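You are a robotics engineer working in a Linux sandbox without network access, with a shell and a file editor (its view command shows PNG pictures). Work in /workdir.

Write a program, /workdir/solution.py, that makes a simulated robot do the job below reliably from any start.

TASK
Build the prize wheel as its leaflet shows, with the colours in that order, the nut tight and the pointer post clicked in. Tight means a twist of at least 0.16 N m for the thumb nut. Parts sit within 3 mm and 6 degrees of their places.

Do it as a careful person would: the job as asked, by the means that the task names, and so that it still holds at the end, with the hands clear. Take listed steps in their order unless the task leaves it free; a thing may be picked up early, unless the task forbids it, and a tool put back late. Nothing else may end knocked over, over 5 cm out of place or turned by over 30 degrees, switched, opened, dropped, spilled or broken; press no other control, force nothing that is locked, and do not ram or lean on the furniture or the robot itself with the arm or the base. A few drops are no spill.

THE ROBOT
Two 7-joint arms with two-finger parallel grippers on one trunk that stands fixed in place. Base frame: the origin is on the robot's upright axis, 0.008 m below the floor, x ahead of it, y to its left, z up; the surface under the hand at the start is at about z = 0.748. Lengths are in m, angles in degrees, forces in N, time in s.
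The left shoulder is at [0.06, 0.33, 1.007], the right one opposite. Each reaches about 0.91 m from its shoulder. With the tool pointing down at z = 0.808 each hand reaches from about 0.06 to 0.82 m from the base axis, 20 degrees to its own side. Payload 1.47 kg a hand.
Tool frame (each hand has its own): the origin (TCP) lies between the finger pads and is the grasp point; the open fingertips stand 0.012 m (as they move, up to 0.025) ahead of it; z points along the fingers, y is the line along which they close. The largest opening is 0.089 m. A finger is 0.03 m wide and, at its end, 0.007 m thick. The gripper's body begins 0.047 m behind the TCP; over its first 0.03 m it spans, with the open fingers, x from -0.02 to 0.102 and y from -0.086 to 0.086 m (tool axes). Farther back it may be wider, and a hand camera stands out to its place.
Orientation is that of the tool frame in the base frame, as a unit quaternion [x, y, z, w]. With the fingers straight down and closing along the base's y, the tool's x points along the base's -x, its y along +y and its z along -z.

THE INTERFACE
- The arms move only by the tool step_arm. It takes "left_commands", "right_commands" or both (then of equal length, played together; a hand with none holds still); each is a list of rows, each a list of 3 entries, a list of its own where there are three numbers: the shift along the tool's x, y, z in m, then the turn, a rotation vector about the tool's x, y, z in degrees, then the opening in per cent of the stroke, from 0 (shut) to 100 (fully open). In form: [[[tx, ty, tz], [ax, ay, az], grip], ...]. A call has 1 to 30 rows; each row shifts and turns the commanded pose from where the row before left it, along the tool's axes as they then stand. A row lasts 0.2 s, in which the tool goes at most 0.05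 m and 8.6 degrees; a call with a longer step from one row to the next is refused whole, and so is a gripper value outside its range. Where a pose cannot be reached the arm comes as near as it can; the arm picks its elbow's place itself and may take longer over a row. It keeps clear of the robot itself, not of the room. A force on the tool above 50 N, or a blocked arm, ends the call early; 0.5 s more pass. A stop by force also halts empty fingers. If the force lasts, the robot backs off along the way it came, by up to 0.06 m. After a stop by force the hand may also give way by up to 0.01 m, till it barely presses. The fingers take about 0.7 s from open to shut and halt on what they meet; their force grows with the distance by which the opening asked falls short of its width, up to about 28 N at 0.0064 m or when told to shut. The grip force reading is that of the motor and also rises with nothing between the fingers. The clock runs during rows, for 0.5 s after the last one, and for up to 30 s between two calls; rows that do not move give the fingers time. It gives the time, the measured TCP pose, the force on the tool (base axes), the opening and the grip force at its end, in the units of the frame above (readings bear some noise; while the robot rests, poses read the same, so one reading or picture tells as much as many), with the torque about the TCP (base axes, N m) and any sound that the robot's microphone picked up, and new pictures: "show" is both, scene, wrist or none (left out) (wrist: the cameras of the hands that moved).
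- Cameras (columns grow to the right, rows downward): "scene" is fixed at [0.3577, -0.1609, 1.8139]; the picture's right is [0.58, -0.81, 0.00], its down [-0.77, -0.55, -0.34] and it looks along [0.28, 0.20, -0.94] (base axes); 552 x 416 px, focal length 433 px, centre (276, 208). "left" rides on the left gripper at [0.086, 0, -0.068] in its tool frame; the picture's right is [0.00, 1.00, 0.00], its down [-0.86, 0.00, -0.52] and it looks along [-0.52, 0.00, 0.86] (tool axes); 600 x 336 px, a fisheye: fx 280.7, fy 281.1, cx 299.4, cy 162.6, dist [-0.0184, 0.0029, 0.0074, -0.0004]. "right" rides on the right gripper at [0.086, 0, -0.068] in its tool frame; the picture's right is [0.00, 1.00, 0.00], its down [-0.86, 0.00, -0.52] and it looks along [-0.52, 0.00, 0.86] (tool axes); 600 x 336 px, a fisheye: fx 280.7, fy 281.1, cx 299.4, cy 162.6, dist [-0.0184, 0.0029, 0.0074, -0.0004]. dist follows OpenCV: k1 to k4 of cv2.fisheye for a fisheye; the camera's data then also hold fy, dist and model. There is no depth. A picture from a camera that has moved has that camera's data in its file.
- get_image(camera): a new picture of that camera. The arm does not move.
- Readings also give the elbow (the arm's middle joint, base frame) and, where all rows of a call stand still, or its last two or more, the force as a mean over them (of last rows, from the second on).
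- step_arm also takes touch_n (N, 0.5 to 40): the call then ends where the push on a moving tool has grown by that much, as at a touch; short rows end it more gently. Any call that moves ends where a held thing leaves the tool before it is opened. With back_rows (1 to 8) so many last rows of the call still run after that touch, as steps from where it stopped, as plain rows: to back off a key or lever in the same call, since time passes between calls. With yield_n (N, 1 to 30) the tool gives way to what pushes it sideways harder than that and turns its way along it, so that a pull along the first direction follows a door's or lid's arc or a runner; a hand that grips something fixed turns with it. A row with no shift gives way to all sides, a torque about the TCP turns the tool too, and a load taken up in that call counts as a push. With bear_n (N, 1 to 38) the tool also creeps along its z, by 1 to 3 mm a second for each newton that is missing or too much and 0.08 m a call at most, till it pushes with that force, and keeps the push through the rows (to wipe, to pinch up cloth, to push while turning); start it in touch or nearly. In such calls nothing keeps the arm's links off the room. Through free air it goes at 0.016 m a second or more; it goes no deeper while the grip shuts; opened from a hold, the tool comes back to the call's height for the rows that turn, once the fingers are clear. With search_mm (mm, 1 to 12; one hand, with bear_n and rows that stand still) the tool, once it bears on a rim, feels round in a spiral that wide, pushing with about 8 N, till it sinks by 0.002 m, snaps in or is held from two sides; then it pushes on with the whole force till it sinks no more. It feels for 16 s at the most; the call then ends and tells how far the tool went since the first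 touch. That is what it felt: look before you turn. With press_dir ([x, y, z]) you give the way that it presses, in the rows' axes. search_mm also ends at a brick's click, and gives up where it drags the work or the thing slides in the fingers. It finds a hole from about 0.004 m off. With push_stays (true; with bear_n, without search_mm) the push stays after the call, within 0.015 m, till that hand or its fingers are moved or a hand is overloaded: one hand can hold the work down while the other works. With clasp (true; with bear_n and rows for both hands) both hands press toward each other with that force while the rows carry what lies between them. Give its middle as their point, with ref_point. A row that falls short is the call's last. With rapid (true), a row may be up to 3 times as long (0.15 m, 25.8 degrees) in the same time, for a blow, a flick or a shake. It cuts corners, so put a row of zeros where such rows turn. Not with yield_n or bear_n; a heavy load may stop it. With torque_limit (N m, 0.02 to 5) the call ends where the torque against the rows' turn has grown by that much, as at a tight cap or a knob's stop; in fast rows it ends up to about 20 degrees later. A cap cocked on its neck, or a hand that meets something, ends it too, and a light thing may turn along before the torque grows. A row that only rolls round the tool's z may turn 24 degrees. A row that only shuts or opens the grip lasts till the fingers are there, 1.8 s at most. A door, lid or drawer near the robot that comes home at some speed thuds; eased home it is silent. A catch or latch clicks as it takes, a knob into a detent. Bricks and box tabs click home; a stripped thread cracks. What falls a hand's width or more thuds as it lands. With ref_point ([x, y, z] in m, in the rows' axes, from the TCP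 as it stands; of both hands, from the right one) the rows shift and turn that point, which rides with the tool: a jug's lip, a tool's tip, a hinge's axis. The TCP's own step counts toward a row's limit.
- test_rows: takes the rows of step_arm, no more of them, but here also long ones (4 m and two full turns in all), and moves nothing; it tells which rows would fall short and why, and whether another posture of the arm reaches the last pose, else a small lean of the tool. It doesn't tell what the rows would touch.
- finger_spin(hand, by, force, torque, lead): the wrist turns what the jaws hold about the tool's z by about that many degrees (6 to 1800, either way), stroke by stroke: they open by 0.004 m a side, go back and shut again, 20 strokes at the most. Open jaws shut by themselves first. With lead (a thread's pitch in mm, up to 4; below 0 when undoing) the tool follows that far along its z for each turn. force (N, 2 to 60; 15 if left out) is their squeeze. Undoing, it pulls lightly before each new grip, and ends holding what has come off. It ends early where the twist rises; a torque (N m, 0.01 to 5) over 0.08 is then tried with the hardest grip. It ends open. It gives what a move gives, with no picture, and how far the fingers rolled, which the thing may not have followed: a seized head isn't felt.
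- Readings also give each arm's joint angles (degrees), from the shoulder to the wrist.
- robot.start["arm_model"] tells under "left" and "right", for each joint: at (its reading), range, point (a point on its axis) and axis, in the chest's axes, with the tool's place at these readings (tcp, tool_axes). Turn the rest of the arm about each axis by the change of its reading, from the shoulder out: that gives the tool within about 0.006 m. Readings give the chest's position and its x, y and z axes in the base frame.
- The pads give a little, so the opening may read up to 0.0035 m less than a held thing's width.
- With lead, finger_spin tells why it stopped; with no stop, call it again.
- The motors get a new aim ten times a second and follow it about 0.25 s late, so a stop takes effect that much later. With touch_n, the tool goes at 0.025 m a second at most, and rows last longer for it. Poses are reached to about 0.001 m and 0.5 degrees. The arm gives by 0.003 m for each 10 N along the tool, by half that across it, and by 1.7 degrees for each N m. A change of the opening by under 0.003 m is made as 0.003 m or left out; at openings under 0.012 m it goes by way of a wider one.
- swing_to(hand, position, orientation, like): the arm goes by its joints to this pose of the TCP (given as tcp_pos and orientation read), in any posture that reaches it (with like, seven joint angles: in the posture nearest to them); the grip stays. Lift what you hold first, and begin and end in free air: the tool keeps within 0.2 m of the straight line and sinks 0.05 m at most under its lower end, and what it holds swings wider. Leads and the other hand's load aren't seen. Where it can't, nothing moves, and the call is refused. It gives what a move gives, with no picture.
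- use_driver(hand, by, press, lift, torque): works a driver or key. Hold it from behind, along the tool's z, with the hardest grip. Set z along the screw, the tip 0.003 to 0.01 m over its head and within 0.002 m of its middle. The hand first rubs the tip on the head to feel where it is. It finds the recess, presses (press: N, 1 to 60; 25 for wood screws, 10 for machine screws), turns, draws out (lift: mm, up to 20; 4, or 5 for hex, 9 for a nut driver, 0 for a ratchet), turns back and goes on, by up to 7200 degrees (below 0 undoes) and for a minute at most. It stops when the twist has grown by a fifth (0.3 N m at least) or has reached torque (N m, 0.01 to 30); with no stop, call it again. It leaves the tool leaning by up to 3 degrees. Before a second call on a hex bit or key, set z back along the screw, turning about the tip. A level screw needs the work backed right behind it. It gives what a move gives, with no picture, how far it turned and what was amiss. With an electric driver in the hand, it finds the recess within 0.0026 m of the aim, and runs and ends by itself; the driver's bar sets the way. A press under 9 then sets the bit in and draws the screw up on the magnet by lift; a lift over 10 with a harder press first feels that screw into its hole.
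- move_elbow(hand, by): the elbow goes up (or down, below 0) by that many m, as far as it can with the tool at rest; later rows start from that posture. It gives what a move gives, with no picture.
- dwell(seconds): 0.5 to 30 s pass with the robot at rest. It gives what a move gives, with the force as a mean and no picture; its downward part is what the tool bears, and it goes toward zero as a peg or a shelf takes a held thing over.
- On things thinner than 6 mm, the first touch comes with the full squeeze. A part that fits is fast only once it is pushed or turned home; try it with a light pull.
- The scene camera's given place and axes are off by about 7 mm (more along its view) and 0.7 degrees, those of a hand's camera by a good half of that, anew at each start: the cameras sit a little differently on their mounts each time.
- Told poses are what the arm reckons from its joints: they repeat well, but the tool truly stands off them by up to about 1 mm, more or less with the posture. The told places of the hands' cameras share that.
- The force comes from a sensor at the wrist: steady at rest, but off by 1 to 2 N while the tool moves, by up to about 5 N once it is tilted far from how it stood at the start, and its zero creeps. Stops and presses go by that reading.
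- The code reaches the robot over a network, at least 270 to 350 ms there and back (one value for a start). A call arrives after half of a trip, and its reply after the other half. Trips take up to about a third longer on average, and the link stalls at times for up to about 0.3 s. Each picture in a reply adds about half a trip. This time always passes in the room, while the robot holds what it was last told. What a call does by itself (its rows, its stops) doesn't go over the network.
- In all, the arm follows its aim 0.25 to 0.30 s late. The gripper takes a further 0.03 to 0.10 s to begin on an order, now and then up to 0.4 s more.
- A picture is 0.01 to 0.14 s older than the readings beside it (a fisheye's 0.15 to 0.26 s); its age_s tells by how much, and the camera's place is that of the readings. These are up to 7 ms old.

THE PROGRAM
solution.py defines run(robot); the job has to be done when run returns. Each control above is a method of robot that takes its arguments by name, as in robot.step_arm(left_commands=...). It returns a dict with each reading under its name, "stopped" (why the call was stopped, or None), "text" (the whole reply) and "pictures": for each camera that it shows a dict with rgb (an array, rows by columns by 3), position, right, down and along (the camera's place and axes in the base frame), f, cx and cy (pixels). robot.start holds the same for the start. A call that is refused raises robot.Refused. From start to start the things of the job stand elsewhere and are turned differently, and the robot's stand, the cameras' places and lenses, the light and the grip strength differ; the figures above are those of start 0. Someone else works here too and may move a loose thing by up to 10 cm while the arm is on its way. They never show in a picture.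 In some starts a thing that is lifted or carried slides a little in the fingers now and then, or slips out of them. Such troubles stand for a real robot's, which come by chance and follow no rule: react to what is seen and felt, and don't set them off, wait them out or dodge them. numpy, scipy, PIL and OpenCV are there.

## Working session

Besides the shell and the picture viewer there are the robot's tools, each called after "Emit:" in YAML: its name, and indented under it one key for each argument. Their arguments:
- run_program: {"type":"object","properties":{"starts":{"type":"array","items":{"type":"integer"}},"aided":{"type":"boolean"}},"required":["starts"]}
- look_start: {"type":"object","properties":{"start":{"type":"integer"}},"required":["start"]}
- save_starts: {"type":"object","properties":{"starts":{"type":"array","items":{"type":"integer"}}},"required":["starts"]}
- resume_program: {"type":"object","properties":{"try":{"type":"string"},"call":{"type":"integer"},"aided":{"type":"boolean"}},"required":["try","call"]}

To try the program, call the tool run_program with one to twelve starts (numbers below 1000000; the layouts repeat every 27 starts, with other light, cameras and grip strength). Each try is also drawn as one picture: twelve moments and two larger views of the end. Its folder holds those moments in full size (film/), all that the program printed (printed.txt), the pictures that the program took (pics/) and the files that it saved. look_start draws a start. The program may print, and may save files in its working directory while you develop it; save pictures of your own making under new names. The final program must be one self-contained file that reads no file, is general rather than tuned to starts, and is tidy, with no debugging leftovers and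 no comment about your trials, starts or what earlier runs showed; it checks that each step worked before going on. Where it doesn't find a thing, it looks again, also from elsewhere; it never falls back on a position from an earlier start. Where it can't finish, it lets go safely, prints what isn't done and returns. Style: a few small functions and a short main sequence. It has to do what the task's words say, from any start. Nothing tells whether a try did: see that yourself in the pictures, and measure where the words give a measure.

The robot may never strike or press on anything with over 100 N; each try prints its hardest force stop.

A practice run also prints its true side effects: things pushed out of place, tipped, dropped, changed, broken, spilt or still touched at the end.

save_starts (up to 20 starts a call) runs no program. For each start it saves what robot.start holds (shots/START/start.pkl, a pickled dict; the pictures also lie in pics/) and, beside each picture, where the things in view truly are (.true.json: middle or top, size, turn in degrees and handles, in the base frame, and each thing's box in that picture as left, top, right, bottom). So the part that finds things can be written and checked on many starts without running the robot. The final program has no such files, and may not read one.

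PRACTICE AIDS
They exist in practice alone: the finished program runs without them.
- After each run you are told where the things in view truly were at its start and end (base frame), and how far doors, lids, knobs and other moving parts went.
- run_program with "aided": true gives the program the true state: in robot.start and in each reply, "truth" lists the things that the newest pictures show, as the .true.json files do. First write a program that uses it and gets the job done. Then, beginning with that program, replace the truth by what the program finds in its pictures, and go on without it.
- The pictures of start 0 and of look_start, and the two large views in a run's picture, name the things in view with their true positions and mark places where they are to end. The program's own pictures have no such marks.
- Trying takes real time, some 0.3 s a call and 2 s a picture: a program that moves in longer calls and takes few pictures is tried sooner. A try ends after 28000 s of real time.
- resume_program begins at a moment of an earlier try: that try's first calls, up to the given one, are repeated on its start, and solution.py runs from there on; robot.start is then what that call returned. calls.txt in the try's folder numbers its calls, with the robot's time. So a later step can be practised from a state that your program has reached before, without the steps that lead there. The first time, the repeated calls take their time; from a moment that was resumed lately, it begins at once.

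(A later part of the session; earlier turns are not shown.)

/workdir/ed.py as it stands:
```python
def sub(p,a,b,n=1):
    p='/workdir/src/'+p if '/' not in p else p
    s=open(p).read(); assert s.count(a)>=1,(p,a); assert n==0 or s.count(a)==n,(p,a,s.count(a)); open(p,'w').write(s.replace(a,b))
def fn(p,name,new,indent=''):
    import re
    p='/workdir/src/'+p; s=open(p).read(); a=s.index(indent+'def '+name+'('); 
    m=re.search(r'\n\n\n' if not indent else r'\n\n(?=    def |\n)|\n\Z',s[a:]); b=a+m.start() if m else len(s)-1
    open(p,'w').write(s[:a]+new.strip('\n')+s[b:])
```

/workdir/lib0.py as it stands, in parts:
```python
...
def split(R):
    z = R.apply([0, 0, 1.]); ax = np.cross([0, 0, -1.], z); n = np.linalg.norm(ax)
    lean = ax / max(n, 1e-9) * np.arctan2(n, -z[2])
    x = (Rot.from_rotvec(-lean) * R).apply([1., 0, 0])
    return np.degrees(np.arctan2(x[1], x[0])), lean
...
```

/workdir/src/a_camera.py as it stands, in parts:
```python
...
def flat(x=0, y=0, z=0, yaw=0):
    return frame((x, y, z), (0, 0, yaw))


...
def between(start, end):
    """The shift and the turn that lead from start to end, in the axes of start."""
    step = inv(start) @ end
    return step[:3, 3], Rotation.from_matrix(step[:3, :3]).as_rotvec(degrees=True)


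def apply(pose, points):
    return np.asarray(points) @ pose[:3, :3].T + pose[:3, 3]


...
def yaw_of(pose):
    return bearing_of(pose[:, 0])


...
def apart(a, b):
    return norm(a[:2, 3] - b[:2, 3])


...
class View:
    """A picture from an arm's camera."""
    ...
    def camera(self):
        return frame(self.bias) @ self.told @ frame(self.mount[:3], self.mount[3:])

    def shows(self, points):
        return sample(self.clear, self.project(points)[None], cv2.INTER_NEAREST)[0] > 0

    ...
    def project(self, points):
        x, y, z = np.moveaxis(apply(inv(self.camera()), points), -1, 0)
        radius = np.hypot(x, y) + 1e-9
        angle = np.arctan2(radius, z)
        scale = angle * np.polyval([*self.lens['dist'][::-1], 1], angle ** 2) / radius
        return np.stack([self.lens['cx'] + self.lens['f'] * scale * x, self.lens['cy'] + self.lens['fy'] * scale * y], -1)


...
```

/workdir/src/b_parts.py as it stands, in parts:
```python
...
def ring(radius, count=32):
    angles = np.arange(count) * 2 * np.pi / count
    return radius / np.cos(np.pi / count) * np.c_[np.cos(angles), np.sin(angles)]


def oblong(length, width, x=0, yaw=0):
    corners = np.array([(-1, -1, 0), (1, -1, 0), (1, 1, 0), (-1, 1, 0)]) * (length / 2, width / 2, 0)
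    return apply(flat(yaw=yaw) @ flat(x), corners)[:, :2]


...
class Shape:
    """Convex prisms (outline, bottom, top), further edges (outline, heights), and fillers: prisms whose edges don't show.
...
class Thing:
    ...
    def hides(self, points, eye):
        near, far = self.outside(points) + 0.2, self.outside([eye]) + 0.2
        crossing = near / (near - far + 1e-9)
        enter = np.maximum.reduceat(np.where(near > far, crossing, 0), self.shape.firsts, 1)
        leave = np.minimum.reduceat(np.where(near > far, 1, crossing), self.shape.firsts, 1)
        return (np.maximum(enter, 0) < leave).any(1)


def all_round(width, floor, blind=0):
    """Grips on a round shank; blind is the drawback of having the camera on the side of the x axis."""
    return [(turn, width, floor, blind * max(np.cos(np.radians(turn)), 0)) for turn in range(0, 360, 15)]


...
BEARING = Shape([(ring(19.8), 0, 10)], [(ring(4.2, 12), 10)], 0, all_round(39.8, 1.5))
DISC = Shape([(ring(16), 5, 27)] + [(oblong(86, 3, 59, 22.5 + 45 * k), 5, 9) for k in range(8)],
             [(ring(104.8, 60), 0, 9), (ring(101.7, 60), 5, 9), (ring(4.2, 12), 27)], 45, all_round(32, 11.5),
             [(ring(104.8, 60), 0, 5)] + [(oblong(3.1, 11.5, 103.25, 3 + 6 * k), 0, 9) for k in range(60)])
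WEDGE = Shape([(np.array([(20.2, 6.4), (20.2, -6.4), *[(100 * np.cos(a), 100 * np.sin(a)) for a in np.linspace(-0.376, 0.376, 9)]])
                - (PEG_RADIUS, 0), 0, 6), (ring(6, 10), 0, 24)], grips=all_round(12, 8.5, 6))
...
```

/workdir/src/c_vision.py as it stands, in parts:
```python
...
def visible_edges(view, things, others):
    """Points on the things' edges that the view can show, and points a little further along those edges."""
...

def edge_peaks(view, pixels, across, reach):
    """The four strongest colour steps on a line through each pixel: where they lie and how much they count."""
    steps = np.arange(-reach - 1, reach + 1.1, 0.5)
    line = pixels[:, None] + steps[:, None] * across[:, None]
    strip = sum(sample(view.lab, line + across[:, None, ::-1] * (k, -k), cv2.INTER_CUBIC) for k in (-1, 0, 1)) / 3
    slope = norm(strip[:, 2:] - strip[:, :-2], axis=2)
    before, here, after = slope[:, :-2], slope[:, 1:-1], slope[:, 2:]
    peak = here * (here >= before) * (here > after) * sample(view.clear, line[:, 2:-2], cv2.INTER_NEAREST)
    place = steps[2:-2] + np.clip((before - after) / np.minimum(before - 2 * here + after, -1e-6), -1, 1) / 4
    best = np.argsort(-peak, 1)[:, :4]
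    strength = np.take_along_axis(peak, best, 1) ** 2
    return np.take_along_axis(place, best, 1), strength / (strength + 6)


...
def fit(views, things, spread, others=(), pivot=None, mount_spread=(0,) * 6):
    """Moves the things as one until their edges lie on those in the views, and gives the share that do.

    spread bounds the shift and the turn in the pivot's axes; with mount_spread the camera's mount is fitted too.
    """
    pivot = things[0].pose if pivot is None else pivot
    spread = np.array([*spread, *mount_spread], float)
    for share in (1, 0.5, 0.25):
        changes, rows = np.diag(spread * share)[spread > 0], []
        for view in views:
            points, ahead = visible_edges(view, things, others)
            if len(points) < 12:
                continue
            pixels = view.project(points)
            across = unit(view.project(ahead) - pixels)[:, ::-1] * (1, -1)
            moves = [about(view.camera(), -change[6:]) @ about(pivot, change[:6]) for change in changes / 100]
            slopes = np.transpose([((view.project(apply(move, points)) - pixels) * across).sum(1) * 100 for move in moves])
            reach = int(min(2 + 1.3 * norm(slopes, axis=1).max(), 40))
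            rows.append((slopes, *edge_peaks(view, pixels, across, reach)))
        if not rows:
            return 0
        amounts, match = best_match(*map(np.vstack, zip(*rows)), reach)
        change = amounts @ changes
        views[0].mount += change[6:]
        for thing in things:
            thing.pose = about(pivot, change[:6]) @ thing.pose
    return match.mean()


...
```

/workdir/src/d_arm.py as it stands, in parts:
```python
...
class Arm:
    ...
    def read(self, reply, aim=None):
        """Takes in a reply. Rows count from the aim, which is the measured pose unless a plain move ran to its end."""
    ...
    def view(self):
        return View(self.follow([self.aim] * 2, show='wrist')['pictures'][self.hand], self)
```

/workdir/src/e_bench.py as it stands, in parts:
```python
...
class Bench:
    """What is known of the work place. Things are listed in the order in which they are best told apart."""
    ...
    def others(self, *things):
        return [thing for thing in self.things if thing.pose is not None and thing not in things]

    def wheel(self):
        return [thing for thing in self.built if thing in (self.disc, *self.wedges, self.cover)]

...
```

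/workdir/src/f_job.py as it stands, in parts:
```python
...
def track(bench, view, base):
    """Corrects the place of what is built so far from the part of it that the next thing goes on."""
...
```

View /workdir/v/a.png

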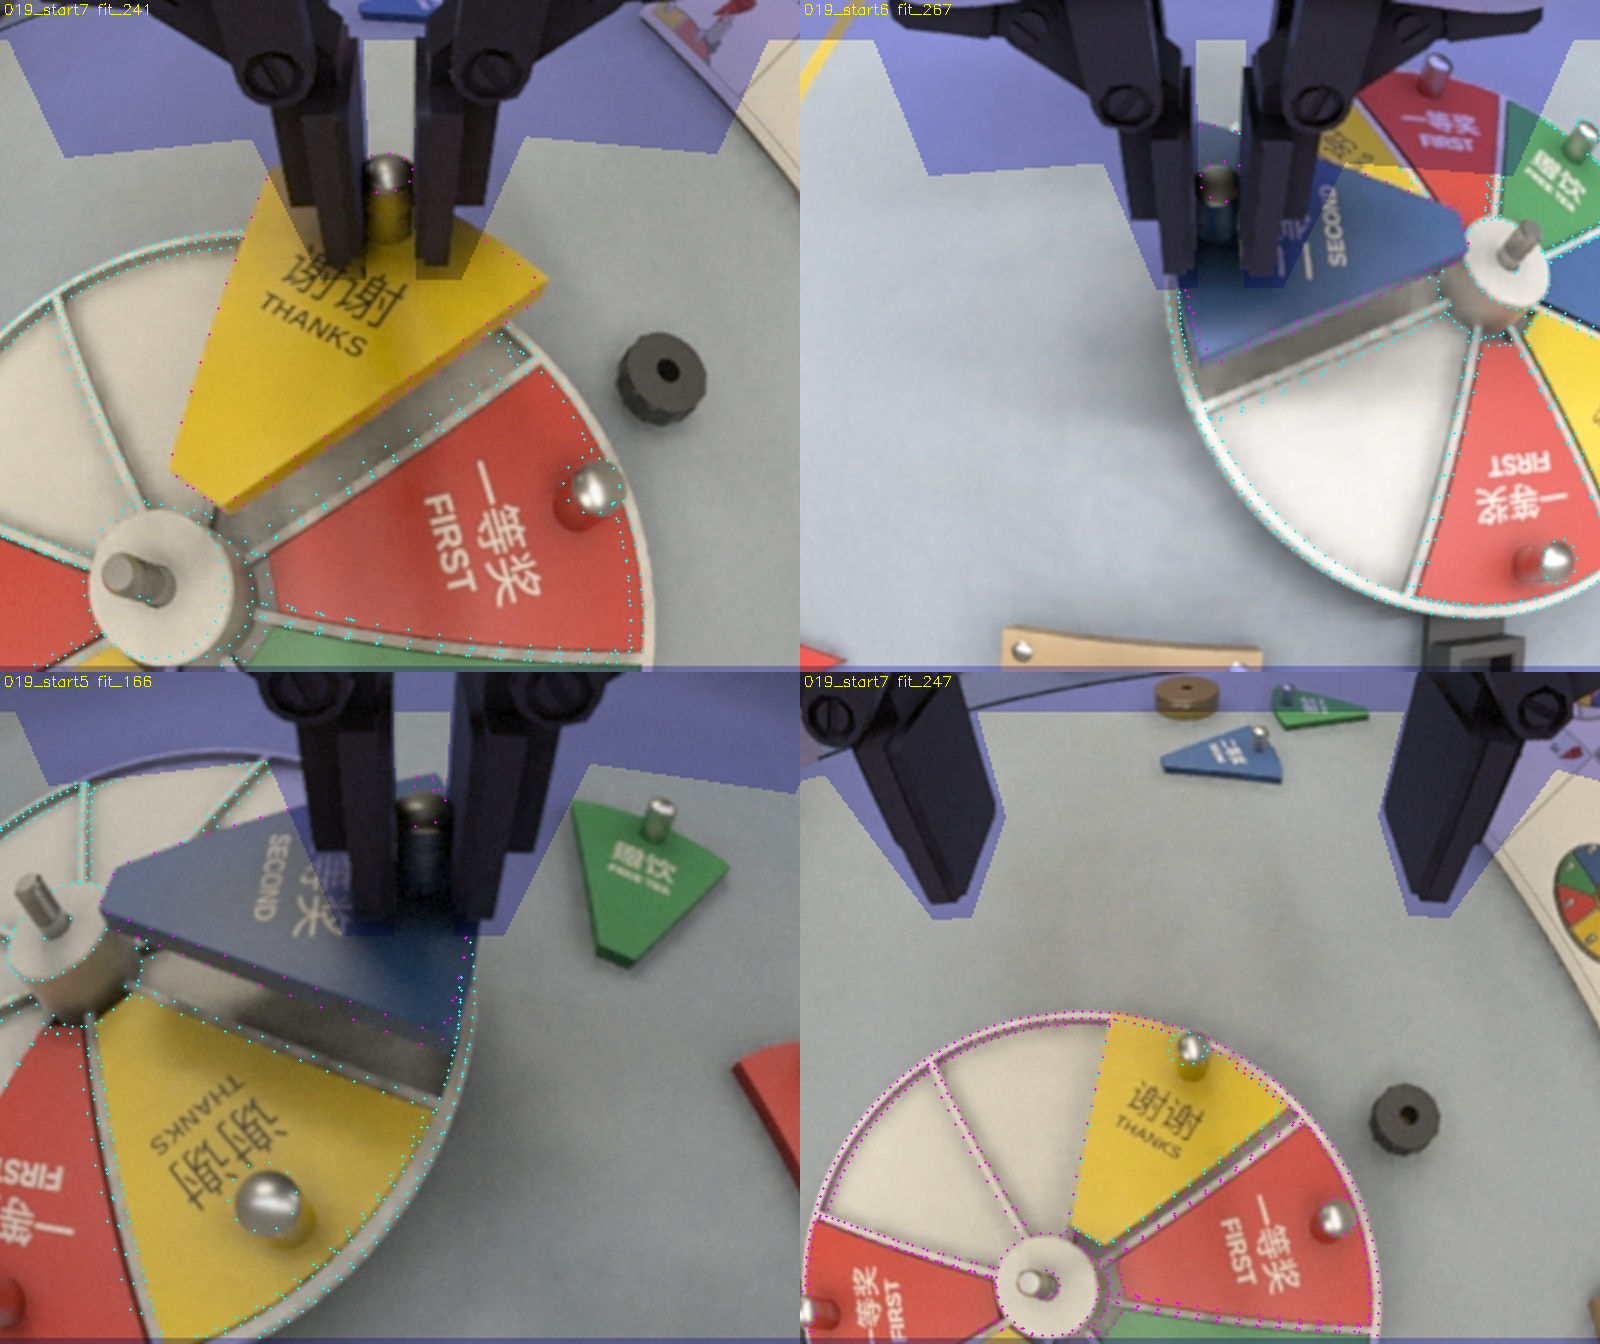

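```bash
cd /workdir && ls runs/019_start7/pics | head -8; ls runs/019_start7/pics | wc -l; cat > fh.py <<'E'
import pickle,glob,sys,numpy as np,cv2,types
from numpy.linalg import inv
np.set_printoptions(suppress=True,precision=2,linewidth=200)
def core():
    S=types.ModuleType('S'); exec(''.join(open(f).read() for f in sorted(glob.glob('/workdir/src/[a-y]_*.py'))),S.__dict__); return S
S=core()
START=pickle.load(open('/workdir/shots/0/start.pkl','rb'))
def load(d):
    F=pickle.load(open(d+'/fits.pkl','rb')); pics=sorted(p for p in glob.glob(d+'/pics/*.png') if not p.split('/')[-1].startswith('000'))
    for f in F: f['file']=pics[f['pic']-1]; f['run']=d
    return F
def scene(f):
    b=S.Bench(types.SimpleNamespace(start=START)); b.top=f['top']
    for t,p in zip(b.things,f['poses']): t.pose=None if p is None else p.copy()
    a=b.arms[f['arm']['hand']=='left']
    for k in ('mount','bias','pose','opening'): setattr(a,k,np.copy(f['arm'][k]) if k!='opening' else f['arm'][k])
    v=S.View(dict(f['arm']['lens'],rgb=cv2.imread(f['file'])[...,::-1]),a)
    return b,a,v
def true(f,thing):
    best=None; flat=S.flat
    for t in f['truth']:
        n=t['name']
        if not all(w in n for w in thing.name.split()) or (thing.name=='pointer' and 'post' in n): continue
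        c=np.array(t['centre'])*1000; p=flat(c[0],c[1],t['foot_top_z'][0]*1000,t['yaw']+90)
        p=p@(flat(-30.3) if 'foot' in n else flat(28.8) if 'wedge' in n else flat(yaw=180)@flat(-20.3) if n=='red pointer' else flat())
        if best is None or S.apart(p,thing.pose)<best[0]: best=S.apart(p,thing.pose),p,t
    return best and best[1:]
def overlay(v,groups,others=(),k=2):
    img=((v.lens['rgb'][...,::-1]/255.)**.75*255).astype(np.uint8); img=cv2.resize(img,None,fx=k,fy=k,interpolation=cv2.INTER_CUBIC)
    for things,col in zip(groups,[(255,0,255),(255,255,0),(0,0,0)]):
        for u in (v.project(S.visible_edges(v,things,others)[0])+.5)*k-.5: cv2.circle(img,(int(round(u[0])),int(round(u[1]))),1,col,-1)
    return img[::-1,::-1][:,100*k:500*k]
E
cat > t_wheel.py <<'E'
from fh import *
import fh
R=[];H=[];X=[]
for d in sorted(glob.glob('runs/019*')):
    if d.endswith('start3'): continue
    F=load(d)
    for i,f in enumerate(F):
        if f['things'][0]!=1 or tuple(f['spread'])!=(3,3,0,0,0,8): continue
        hover=F[i-1]['n']==f['n'] and 3<=F[i-1]['things'][0]<=10
        after=i+1<len(F) and F[i+1]['n']==f['n'] and 3<=F[i+1]['things'][0]<=10
        if not(hover or after): continue
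        g=F[i-1] if hover else f
        b,a,v=scene(g); b.built=[b.foot,b.bearing]+[b.things[k] for k in f['things']]
        def nominal(w): return S.flat(yaw=45*round((S.yaw_of(w.pose)-S.yaw_of(b.disc.pose))/45))@S.flat(S.PEG_RADIUS+0.5,z=5)
        if 'raw' not in sys.argv:
            for w in b.wheel()[1:]: w.pose=b.disc.pose@nominal(w)
        w=b.things[(F[i-1] if hover else F[i+1])['things'][0]]; off=nominal(w)
        if hover: qw=S.fit([v],[w],g['spread'],pivot=g['pivot'])
        q=S.track(b,v,b.disc)
        if after: qw=S.fit([v],[w],(4,4,0,0,0,8),b.others())
        td,tw=true(f,b.disc),true(f,w)
        if not td or not tw: continue
        td=td[0]@S.flat(yaw=45*round((S.yaw_of(b.disc.pose)-S.yaw_of(td[0]))/45))
        e1=S.between(td@off,b.disc.pose@off); e2=S.between(tw[0],w.pose); e3=S.between(b.disc.pose@off,w.pose)
        row=[*e1[0][:2],e1[1][2],*e2[0][:2],e2[1][2],*(e1[0]-e2[0])[:2],(e1[1]-e2[1])[2],q,qw]+([*e3[0][:2],e3[1][2]] if after else [])
        (H if hover else R).append(row)
        if max(map(abs,row[6:9]))>2: X.append(f"{d[-1]}#{f['n']}{'h' if hover else 's'}"); cv2.imwrite(f"v/w_{d[-1]}_{f['n']}.png",overlay(v,[b.wheel(),[w]],b.others()))
for n,A in(('hover',H),('sits',R)):
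    A=np.array(A); print(n,len(A),'field rad tan yaw | wedge | diff | q'); print(A.mean(0)); print(A.std(0)); print(abs(A).max(0)[:9],A.min(0)[9:11],abs(A).max(0)[11:])
print(*X)
E
python t_wheel.py raw; python t_wheel.py
```

```text
000_left.json
000_left.png
000_right.json
000_right.png
000_scene.json
000_scene.png
008_left.json
008_left.png
132
hover 56 field rad tan yaw | wedge | diff | q
[-0.35  0.39  0.06 -0.5   0.06 -0.1   0.16  0.33  0.16  0.52  0.59]
[0.72 1.43 0.65 0.73 0.97 0.48 0.89 1.28 0.67 0.07 0.08]
[1.96 5.15 1.62 2.11 2.26 2.11 2.24 4.36 2.  ] [0.4  0.41] []
sits 56 field rad tan yaw | wedge | diff | q
[ 0.18  0.24  0.05  0.23  0.08 -0.07 -0.04  0.16  0.12  0.57  0.66  0.53 -0.03 -0.06]
[0.66 1.15 0.62 0.82 0.76 0.45 0.73 1.04 0.76 0.05 0.09 0.67 1.08 0.62]
[1.86 2.77 1.48 1.9  2.06 1.19 1.84 2.27 2.18] [0.48 0.46] [1.75 3.18 2.06]
0#217h 0#236h 1#143h 1#240h 5#166h 5#245s 6#267h 7#136h 7#226s 7#241h 7#258h 8#168s
hover 56 field rad tan yaw | wedge | diff | q
[-0.4   0.28  0.03 -0.5   0.06 -0.1   0.1   0.22  0.12  0.53  0.59]
[0.7  1.34 0.52 0.73 0.97 0.48 0.98 1.13 0.6  0.07 0.08]
[2.16 4.01 1.31 2.11 2.26 2.11 2.53 2.56 2.17] [0.41 0.41] []
sits 56 field rad tan yaw | wedge | diff | q
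[ 0.18  0.07 -0.04  0.24  0.1  -0.07 -0.06 -0.03  0.03  0.58  0.65  0.54  0.16  0.03]
[0.61 1.05 0.5  0.82 0.73 0.47 0.73 1.13 0.65 0.05 0.09 0.78 1.32 0.69]
[1.35 3.   1.18 1.9  1.91 1.54 1.87 2.54 1.52] [0.49 0.47] [1.75 6.14 3.08]
0#217h 1#240h 5#166h 5#259h 6#160s 6#172h 7#136h 7#208s 7#241h 7#264s 7#283s
```

```bash
cd /workdir && cp -r src src_bak1 && cat > e1.py <<'E'
from ed import *
fn('c_vision.py','visible_edges','''
# Which way the colour (in Lab) changes on entering a thing of that colour; for the others, any change is an edge.
ENTERING = {'red': (0, 0.85, 0.5), 'yellow': (0, 0, 1), 'green': (0, -0.85, 0.5), 'blue': (0, 0, -1), 'white': (1, 0, 0)}


def visible_edges(view, things, others):
    """Points on the things' edges that the view can show, points a little further along, and the change of colour there."""
    points = np.vstack([apply(thing.pose, thing.shape.points) for thing in things])
    ahead = np.vstack([apply(thing.pose, thing.shape.ahead) for thing in things])
    entering = np.array([ENTERING.get(thing.colour, (0, 0, 0)) for thing in things for _ in thing.shape.points])
    shown = view.shows(points)
    for thing in {*things, *others}:
        shown[shown] = ~thing.hides(points[shown], view.camera()[:3, 3])
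    return points[shown], ahead[shown], entering[shown]
''')
sub('c_vision.py','def edge_peaks(view, pixels, across, reach):','def edge_peaks(view, pixels, across, entering, reach):')
sub('c_vision.py','''    slope = norm(strip[:, 2:] - strip[:, :-2], axis=2)
''','''    change = strip[:, 2:] - strip[:, :-2]
    slope = np.where(entering.any(1)[:, None], (change * entering[:, None]).sum(2).clip(0), norm(change, axis=2))
''')
sub('c_vision.py','points, ahead = visible_edges','points, ahead, entering = visible_edges')
sub('c_vision.py','edge_peaks(view, pixels, across, reach)))','edge_peaks(view, pixels, across, entering, reach)))')
E
python e1.py; python t_wheel.py
```

```text
hover 56 field rad tan yaw | wedge | diff | q
[-0.55  0.12  0.   -0.38  0.12 -0.1  -0.17  0.    0.1   0.38  0.47]
[0.68 1.21 0.46 0.82 0.97 0.51 1.   0.96 0.6  0.05 0.08]
[1.87 2.65 1.28 1.98 2.25 2.37 2.18 3.77 2.37] [0.26 0.33] []
sits 56 field rad tan yaw | wedge | diff | q
[-0.32  0.03 -0.03  0.1  -0.01 -0.04 -0.42  0.04  0.01  0.43  0.58  0.91  0.09  0.04]
[0.74 0.93 0.32 0.69 0.82 0.34 0.8  0.75 0.38 0.06 0.06 0.56 0.85 0.4 ]
[2.56 2.42 0.61 1.85 1.86 0.7  2.16 1.95 0.93] [0.31 0.44] [1.99 4.49 2.17]
0#236h 1#240h 4#137h 4#161s 5#259h 6#160s 6#190h
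```

```bash
cd /workdir && cat > e1.py <<'E'
import re,sys
p='/workdir/src/b_parts.py'; s=open(p).read()
a=s.index('RIBS = ') if 'RIBS = ' in s else s.index('DISC = Shape'); b=s.index('WEDGE = Shape')
V={'top':"[(ring(16), 27), (ring(104.8, 60), 9), (ring(101.7, 60)[::-1], 9)] + [(rib, 9) for rib in RIBS]",
'both':"[(ring(16), 27), (ring(104.8, 60), 9), (ring(101.7, 60)[::-1], 9), (ring(101.7, 60), 5)] + [(rib, 9) for rib in RIBS] + [(rib[::-1], 5) for rib in RIBS]"}
s=s[:a]+f'''RIBS = [oblong(86, {sys.argv[2]}, 59, 22.5 + 45 * k) for k in range(8)]
DISC = Shape([], {V[sys.argv[1]]}, 45, all_round(32, 11.5),
             [(ring(16), 5, 27), (ring(104.8, 60), 0, 5)] + [(rib, 5, 9) for rib in RIBS]
             + [(oblong(3.1, 11.5, 103.25, 3 + 6 * k), 0, 9) for k in range(60)])
'''+s[b:]
open(p,'w').write(s)
E
for v in "top 3" "both 3" "top 2.4"; do python e1.py $v; echo == $v; python t_wheel.py; done
```

```text
== top 3
hover 56 field rad tan yaw | wedge | diff | q
[-0.39  0.33  0.03 -0.38  0.12 -0.1  -0.01  0.21  0.13  0.44  0.47]
[0.82 1.19 0.58 0.82 0.97 0.51 1.09 1.08 0.63 0.08 0.08]
[2.2  3.53 1.48 1.98 2.25 2.37 2.56 2.88 1.81] [0.29 0.33] []
sits 56 field rad tan yaw | wedge | diff | q
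[ 0.16 -0.14 -0.1   0.    0.02 -0.04  0.15 -0.16 -0.06  0.52  0.58  0.34  0.3   0.11]
[0.73 0.97 0.47 0.75 0.8  0.34 0.82 0.92 0.49 0.07 0.05 0.63 0.91 0.44]
[1.81 2.41 1.28 2.16 1.68 0.71 2.46 2.24 1.33] [0.41 0.45] [1.9  5.04 1.98]
0#217h 0#236h 1#240h 4#137h 4#171h 5#128h 5#134s 5#154s 6#139s 6#160s 6#190h 6#267h 7#136h
== both 3
hover 56 field rad tan yaw | wedge | diff | q
[-0.35  0.18 -0.07 -0.38  0.12 -0.1   0.03  0.06  0.03  0.45  0.47]
[0.84 1.32 0.58 0.82 0.97 0.51 1.18 1.06 0.61 0.07 0.08]
[2.39 4.24 1.44 1.98 2.25 2.37 2.48 2.79 1.7 ] [0.32 0.33] []
sits 56 field rad tan yaw | wedge | diff | q
[ 0.06 -0.08 -0.11  0.07 -0.02 -0.03 -0.02 -0.06 -0.08  0.5   0.58  0.5   0.2   0.14]
[0.77 0.99 0.47 0.73 0.79 0.35 0.93 0.93 0.5  0.06 0.06 0.71 1.02 0.52]
[2.14 2.97 1.58 2.16 1.86 0.7  2.63 2.75 1.63] [0.41 0.44] [1.86 5.73 2.92]
0#217h 0#236h 1#240h 4#137h 4#155h 4#171h 5#128h 5#154s 6#154h 6#172h 6#190h 7#165h
== top 2.4
hover 56 field rad tan yaw | wedge | diff | q
[-0.43  0.27 -0.   -0.38  0.12 -0.1  -0.05  0.15  0.09  0.44  0.47]
[0.76 1.13 0.54 0.82 0.97 0.51 1.03 1.03 0.58 0.08 0.08]
[2.21 2.71 1.44 1.98 2.25 2.37 2.12 2.58 1.4 ] [0.29 0.33] []
sits 56 field rad tan yaw | wedge | diff | q
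[ 0.1  -0.1  -0.07  0.06 -0.04 -0.05  0.04 -0.06 -0.02  0.52  0.57  0.45  0.19  0.08]
[0.71 0.94 0.44 0.77 0.89 0.33 0.85 0.86 0.47 0.07 0.06 0.66 0.91 0.43]
[1.85 2.68 1.42 2.16 1.86 0.8  2.51 2.46 1.47] [0.42 0.44] [1.91 4.98 2.06]
0#217h 0#236h 4#137h 5#128h 5#154s 6#190h 7#136h 7#165h
```

```bash
cd /workdir && cat > t2.py <<'E'
from fh import *
out=[]
for s,n in((5,128),(6,190),(7,136),(4,137)):
    F=load(f'runs/019_start{s}'); f=[f for f in F if f['n']==n][-1]
    b,a,v=scene(f); b.built=[b.foot,b.bearing]+[b.things[k] for k in f['things']]
    S.track(b,v,b.disc)
    out.append(overlay(v,[[],[],b.wheel()],b.others(),2))
cv2.imwrite('v/a.png',np.vstack([np.hstack(out[:2]),np.hstack(out[2:])]))
E
python t2.py
```

```text
Traceback (most recent call last):
  File "/workdir/t2.py", line 7, in <module>
    out.append(overlay(v,[[],[],b.wheel()],b.others(),2))
               ~~~~~~~^^^^^^^^^^^^^^^^^^^^^^^^^^^^^^^^^^
  File "/workdir/fh.py", line 31, in overlay
    for u in (v.project(S.visible_edges(v,things,others)[0])+.5)*k-.5: cv2.circle(img,(int(round(u[0])),int(round(u[1]))),1,col,-1)
                        ~~~~~~~~~~~~~~~^^^^^^^^^^^^^^^^^
  File "<string>", line 218, in visible_edges
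ValueError: need at least one array to concatenate
```

View /workdir/v/a.png

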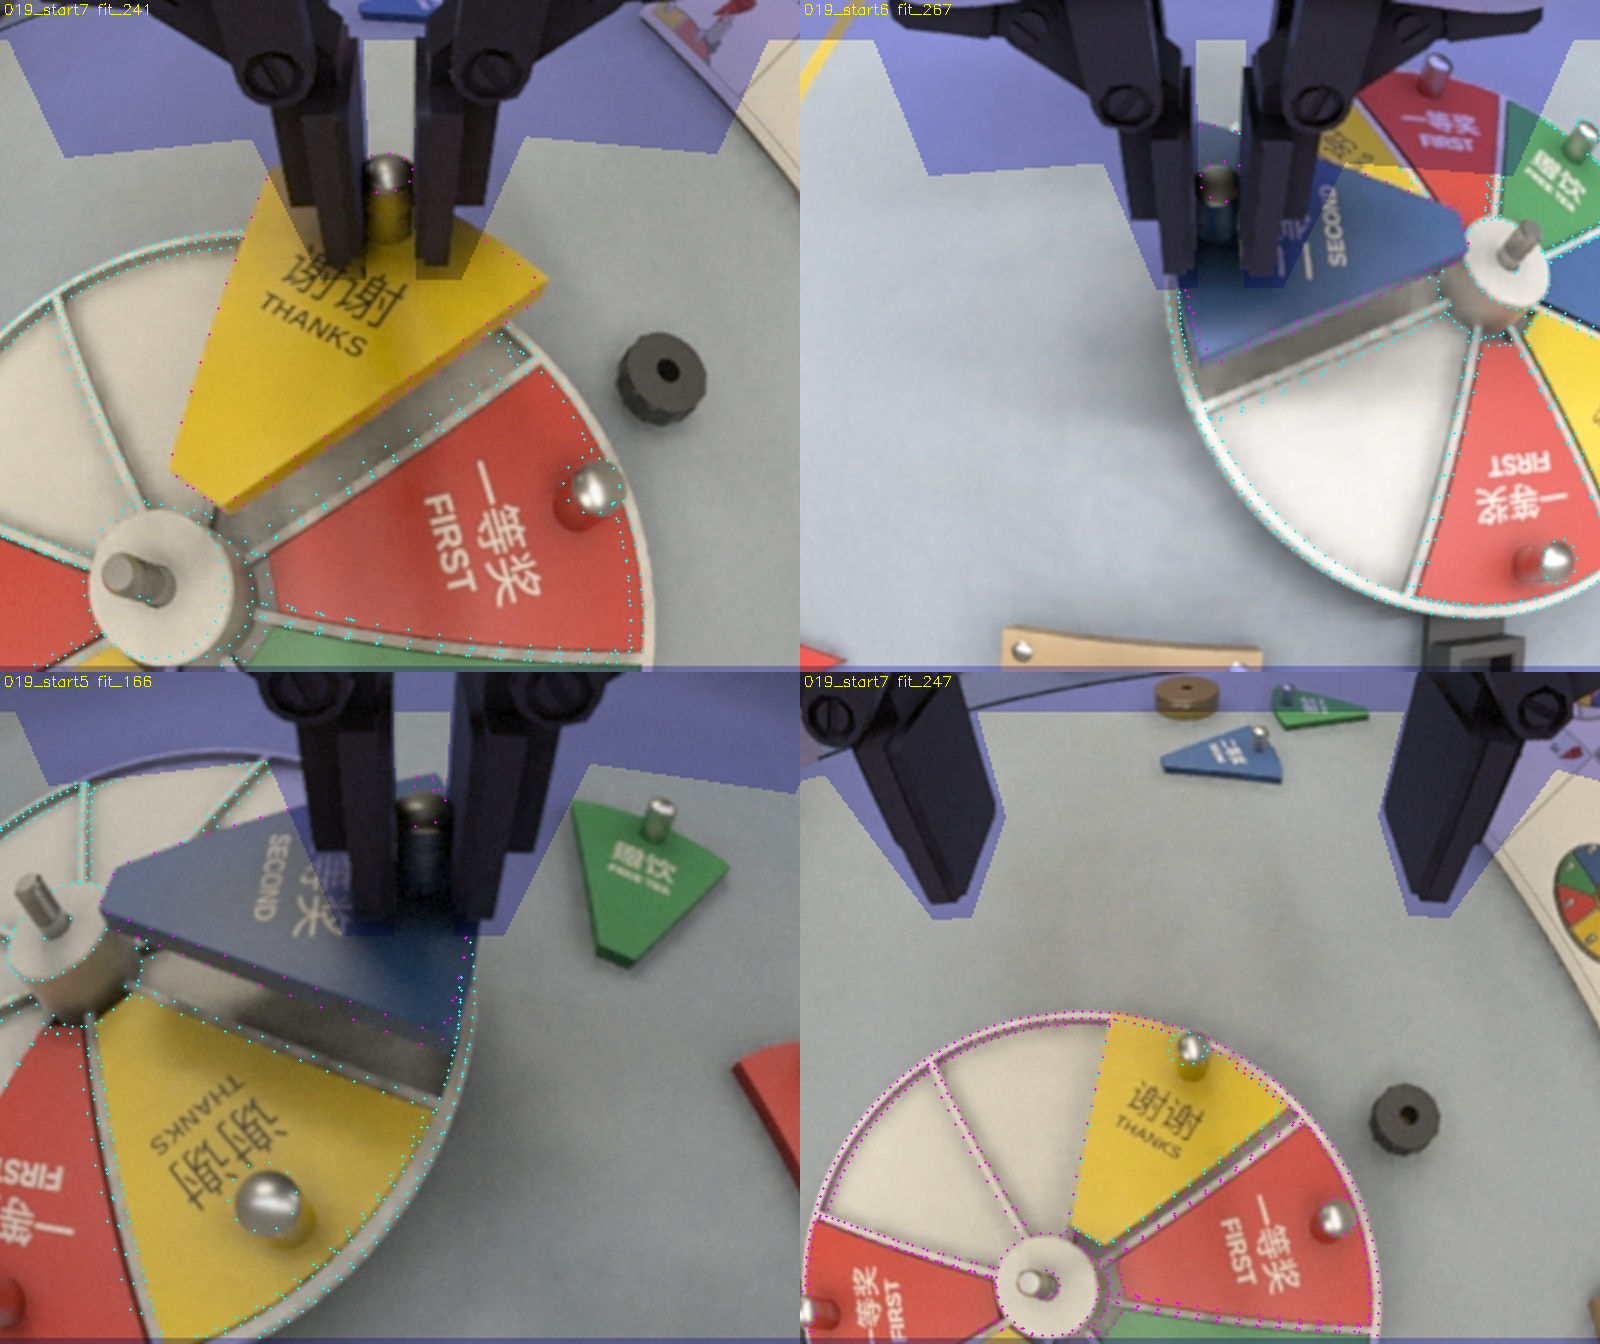

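```bash
cd /workdir && cat > t2.py <<'E'
from fh import *
out=[]
for s,n in((5,128),(7,136)):
    F=load(f'runs/019_start{s}'); f=[f for f in F if f['n']==n][-1]
    b,a,v=scene(f); b.built=[b.foot,b.bearing]+[b.things[k] for k in f['things']]
    S.track(b,v,b.disc)
    out.append(overlay(v,[b.wheel()],b.others(),2))
cv2.imwrite('v/a.png',np.hstack(out))
E
python t2.py
```

```text
(no output)
```

View /workdir/v/a.png

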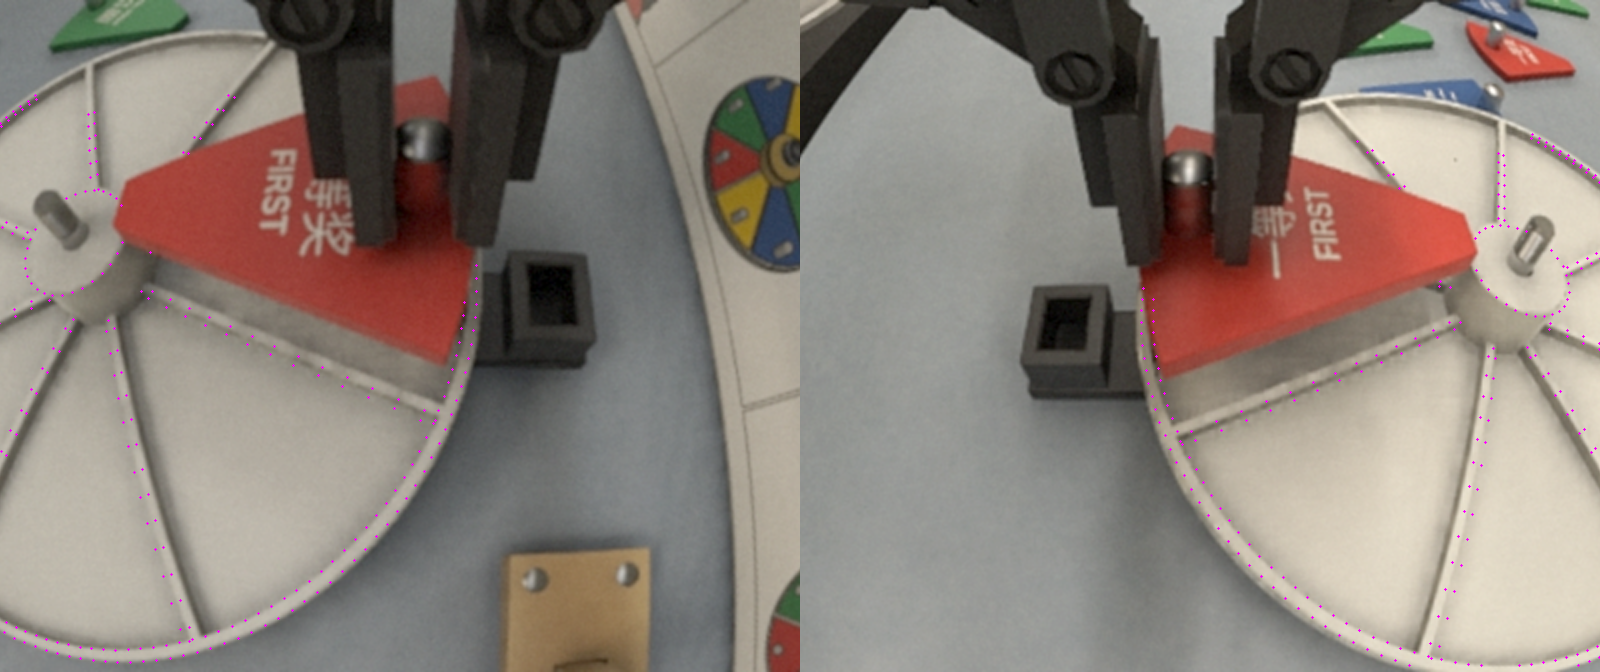

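```bash
cd /workdir && cat > t3.py <<'E'
from fh import *
V=[]
for d in sorted(glob.glob('runs/019*')):
    if d.endswith('start3'): continue
    for f in load(d):
        if f['things']==[1] and tuple(f['spread'])==(3,3,0,0,0,8): V.append((f,*scene(f)))
print(len(V))
def disc(w=2.4,h=9,ro=104.8,ri=101.7,hr=9):
    RIBS=[S.oblong(86,w,59,22.5+45*k) for k in range(8)]
    return S.Shape([],[(S.ring(16),27),(S.ring(ro,60),hr),(S.ring(ri,60)[::-1],hr)]+[(r,h) for r in RIBS],45,[],[(S.ring(16),5,27),(S.ring(104.8,60),0,5)])
def ev(**k):
    sh=disc(**k); Q=[];E=[]
    for f,b,a,v in V:
        b.disc.shape=sh; b.disc.pose=f['poses'][1]; t=true(f,b.disc)[0]; t[2,3]=b.disc.pose[2,3]; b.disc.pose=t
        Q.append(S.fit([v],[b.disc],(2,2,0,0,0,2),b.others())); e=S.between(t,b.disc.pose); E.append([*e[0][:2],e[1][2]])
    print(k,round(np.mean(Q),3),np.sqrt(np.mean(np.square(E),0)))
for w in(1.2,1.8,2.4,3):
    for h in(7,8,9,10): ev(w=w,h=h)
for hr in(8,9,10,11):
    for ro,ri in((104.3,101.2),(104.8,101.7),(105.3,102.2)): ev(hr=hr,ro=ro,ri=ri)
E
python t3.py
```

```text
14
{'w': 1.2, 'h': 7} 0.446 [0.97 1.09 1.03]
{'w': 1.2, 'h': 8} 0.453 [0.74 0.99 0.41]
{'w': 1.2, 'h': 9} 0.479 [0.58 0.75 0.3 ]
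{'w': 1.2, 'h': 10} 0.479 [0.57 0.72 0.49]
{'w': 1.8, 'h': 7} 0.461 [0.86 1.44 1.24]
{'w': 1.8, 'h': 8} 0.467 [1.   1.14 0.64]
{'w': 1.8, 'h': 9} 0.488 [0.6  0.82 0.39]
{'w': 1.8, 'h': 10} 0.517 [0.48 0.7  0.38]
{'w': 2.4, 'h': 7} 0.482 [1.1  1.64 1.22]
{'w': 2.4, 'h': 8} 0.484 [0.87 1.26 0.75]
{'w': 2.4, 'h': 9} 0.494 [0.71 0.9  0.45]
{'w': 2.4, 'h': 10} 0.545 [0.43 0.7  0.35]
{'w': 3, 'h': 7} 0.479 [1.15 1.71 1.14]
{'w': 3, 'h': 8} 0.483 [0.93 1.34 0.73]
{'w': 3, 'h': 9} 0.488 [0.81 0.94 0.47]
{'w': 3, 'h': 10} 0.531 [0.44 0.72 0.34]
{'hr': 8, 'ro': 104.3, 'ri': 101.2} 0.337 [0.75 1.55 0.95]
{'hr': 8, 'ro': 104.8, 'ri': 101.7} 0.403 [0.53 0.78 0.39]
{'hr': 8, 'ro': 105.3, 'ri': 102.2} 0.51 [0.62 0.95 0.33]
{'hr': 9, 'ro': 104.3, 'ri': 101.2} 0.402 [1.05 0.97 0.78]
{'hr': 9, 'ro': 104.8, 'ri': 101.7} 0.494 [0.71 0.9  0.45]
{'hr': 9, 'ro': 105.3, 'ri': 102.2} 0.633 [0.54 0.93 0.31]
{'hr': 10, 'ro': 104.3, 'ri': 101.2} 0.511 [0.68 0.76 0.57]
{'hr': 10, 'ro': 104.8, 'ri': 101.7} 0.619 [0.48 0.72 0.41]
{'hr': 10, 'ro': 105.3, 'ri': 102.2} 0.696 [0.44 0.88 0.32]
{'hr': 11, 'ro': 104.3, 'ri': 101.2} 0.586 [0.71 0.61 0.73]
{'hr': 11, 'ro': 104.8, 'ri': 101.7} 0.628 [0.49 0.69 0.47]
{'hr': 11, 'ro': 105.3, 'ri': 102.2} 0.59 [0.47 0.85 0.36]
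```

```bash
cd /workdir && sed -i '/^for w in/,$d' t3.py && cat >> t3.py <<'E'
for h in(10,10.5,11):
  for ro,ri in((105,102),(105.3,102),(105.5,102.3)):
    for w in (2.2,2.8): ev(h=h,hr=h,ro=ro,ri=ri,w=w)
E
python t3.py
```

```text
14
{'h': 10, 'hr': 10, 'ro': 105, 'ri': 102, 'w': 2.2} 0.711 [0.41 0.73 0.34]
{'h': 10, 'hr': 10, 'ro': 105, 'ri': 102, 'w': 2.8} 0.719 [0.4  0.75 0.33]
{'h': 10, 'hr': 10, 'ro': 105.3, 'ri': 102, 'w': 2.2} 0.72 [0.41 0.77 0.35]
{'h': 10, 'hr': 10, 'ro': 105.3, 'ri': 102, 'w': 2.8} 0.731 [0.42 0.79 0.34]
{'h': 10, 'hr': 10, 'ro': 105.5, 'ri': 102.3, 'w': 2.2} 0.707 [0.43 0.86 0.37]
{'h': 10, 'hr': 10, 'ro': 105.5, 'ri': 102.3, 'w': 2.8} 0.722 [0.43 0.88 0.34]
{'h': 10.5, 'hr': 10.5, 'ro': 105, 'ri': 102, 'w': 2.2} 0.709 [0.42 0.71 0.37]
{'h': 10.5, 'hr': 10.5, 'ro': 105, 'ri': 102, 'w': 2.8} 0.723 [0.42 0.73 0.34]
{'h': 10.5, 'hr': 10.5, 'ro': 105.3, 'ri': 102, 'w': 2.2} 0.696 [0.4  0.75 0.37]
{'h': 10.5, 'hr': 10.5, 'ro': 105.3, 'ri': 102, 'w': 2.8} 0.712 [0.4  0.77 0.35]
{'h': 10.5, 'hr': 10.5, 'ro': 105.5, 'ri': 102.3, 'w': 2.2} 0.645 [0.38 0.85 0.39]
{'h': 10.5, 'hr': 10.5, 'ro': 105.5, 'ri': 102.3, 'w': 2.8} 0.661 [0.37 0.86 0.36]
{'h': 11, 'hr': 11, 'ro': 105, 'ri': 102, 'w': 2.2} 0.652 [0.47 0.77 0.39]
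{'h': 11, 'hr': 11, 'ro': 105, 'ri': 102, 'w': 2.8} 0.667 [0.45 0.78 0.36]
{'h': 11, 'hr': 11, 'ro': 105.3, 'ri': 102, 'w': 2.2} 0.622 [0.48 0.79 0.38]
{'h': 11, 'hr': 11, 'ro': 105.3, 'ri': 102, 'w': 2.8} 0.637 [0.46 0.8  0.37]
{'h': 11, 'hr': 11, 'ro': 105.5, 'ri': 102.3, 'w': 2.2} 0.557 [0.48 0.91 0.48]
{'h': 11, 'hr': 11, 'ro': 105.5, 'ri': 102.3, 'w': 2.8} 0.571 [0.45 0.9  0.45]
```

```bash
cd /workdir && cat > t4.py <<'E'
from fh import *
from numpy import cos,sin
ring,oblong,Shape=S.ring,S.oblong,S.Shape
ALL=[]
for d in sorted(glob.glob('runs/019*')):
    for f in load(d):
        if len(f['things'])==1 and f['pivot'] is None and tuple(f['spread'])[0] in(6,2,3): ALL.append(f)
def scan(ids,make,P,step=.4,lim=40):
    V=[(f,*scene(f)) for f in [f for f in ALL if f['things'][0] in ids][::-1][:lim]]
    def ev(P):
        sh=make(**P); Q=[];E=[]
        for f,b,a,v in V:
            t=b.things[f['things'][0]]; per=getattr(t,'per',t.shape.period); t.per=per; t.shape=sh; t.pose=f['poses'][f['things'][0]]; p=true(f,t)
            if not p: continue
            p=p[0]; p[2,3]=t.pose[2,3]; t.pose=p
            Q.append(S.fit([v],[t],(2,2,0,0,0,2*(per>0)),b.others())); e=S.between(p,t.pose); E.append([*e[0][:2],e[1][2]])
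        return np.mean(Q),np.mean(E,0),np.std(E,0)
    best=ev(P); print(len(V),'start',round(best[0],3),*best[1:])
    for st in(step*2,step,step/2):
        for k in P:
            for sg in(1,-1):
                while True:
                    Q=dict(P); Q[k]=round(Q[k]+sg*st,2); r=ev(Q)
                    if r[0]>best[0]+.001: P,best=Q,r
                    else: break
    print('  ',P,round(best[0],3),*best[1:],flush=True)
w=sys.argv[1]
if 'w' in w: scan(range(3,11),lambda x,y,R,e,h:Shape([(np.array([(x,y),(x,-y),*[(R*cos(a),R*sin(a)) for a in np.linspace(-e/100,e/100,9)]])-(88.8,0),0,h)],fillers=[(ring(6,10),0,24)]),dict(x=20.2,y=6.4,R=100,e=37.6,h=6),lim=30)
if 'c' in w: scan([11],lambda r,h,q:Shape([(ring(r),0,h)],[(ring(q,12)[::-1],h)]),dict(r=25.8,h=18,q=4.2))
if 'b' in w: scan([15],lambda r,h,q:Shape([(ring(r),0,h)],[(ring(q,12),h)]),dict(r=19.8,h=10,q=4.2))
if 'n' in w: scan([16],lambda r,l,h,q:Shape([(ring(r),l,h)],[(ring(q,12),h)]),dict(r=14.3,l=3,h=16,q=4.2))
if 'p' in w: scan([13],lambda a,b,h,c,d,t:Shape([(oblong(a,b),0,h),(oblong(c,d),h,t)]),dict(a=12,b=18,h=56,c=6,d=9.3,t=69))
if 'o' in w: scan([14],lambda a,b,h,y,x,t,c,d:Shape([(oblong(a,b),0,h),(np.array([(a/2,-y),(x,0),(a/2,y)]),0,t)],[(oblong(c,d)[::-1],h)]),dict(a=22,b=24,h=16,y=11,x=51.5,t=4,c=7,d=10))
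E
(timeout 560 python t4.py wcb > o1.txt 2>&1 &) ; timeout 560 python t4.py npo; sleep 20; cat o1.txt
```

```text
11 start 0.62 [0.13 0.01 0.  ] [0.64 0.77 0.  ]
   {'r': 14.3, 'l': 6.0, 'h': 16, 'q': 4.0} 0.719 [0.08 0.06 0.  ] [0.58 0.73 0.  ]
16 start 0.365 [-0.3   0.11 -0.13] [0.39 0.86 0.56]
   {'a': 12.2, 'b': 18, 'h': 55.2, 'c': 5.8, 'd': 10.1, 't': 69.8} 0.38 [-0.46  0.12 -0.08] [0.51 0.78 0.53]
7 start 0.614 [ 0.39  0.59 -0.12] [0.75 0.49 0.31]
   {'a': 22.4, 'b': 24.2, 'h': 14.0, 'y': 11.8, 'x': 52.5, 't': 4, 'c': 6.6, 'd': 9.8} 0.745 [ 0.24  0.59 -0.16] [0.76 0.55 0.26]
30 start 0.635 [-0.11 -0.06 -0.1 ] [0.81 0.87 0.31]
   {'x': 18.8, 'y': 6.4, 'R': 100, 'e': 38.0, 'h': 5.4} 0.722 [ 0.31 -0.1  -0.11] [0.9  0.97 0.28]
9 start 0.631 [ 0.1  -0.02 -0.  ] [0.53 0.66 0.  ]
   {'r': 25.8, 'h': 18.6, 'q': 3.4} 0.75 [-0.05  0.   -0.  ] [0.53 0.6  0.  ]
8 start 0.681 [-0.27  0.18  0.  ] [0.51 0.48 0.  ]
   {'r': 19.8, 'h': 7.6, 'q': 4.0} 0.744 [-0.12 -0.03  0.  ] [1.06 0.67 0.  ]
```

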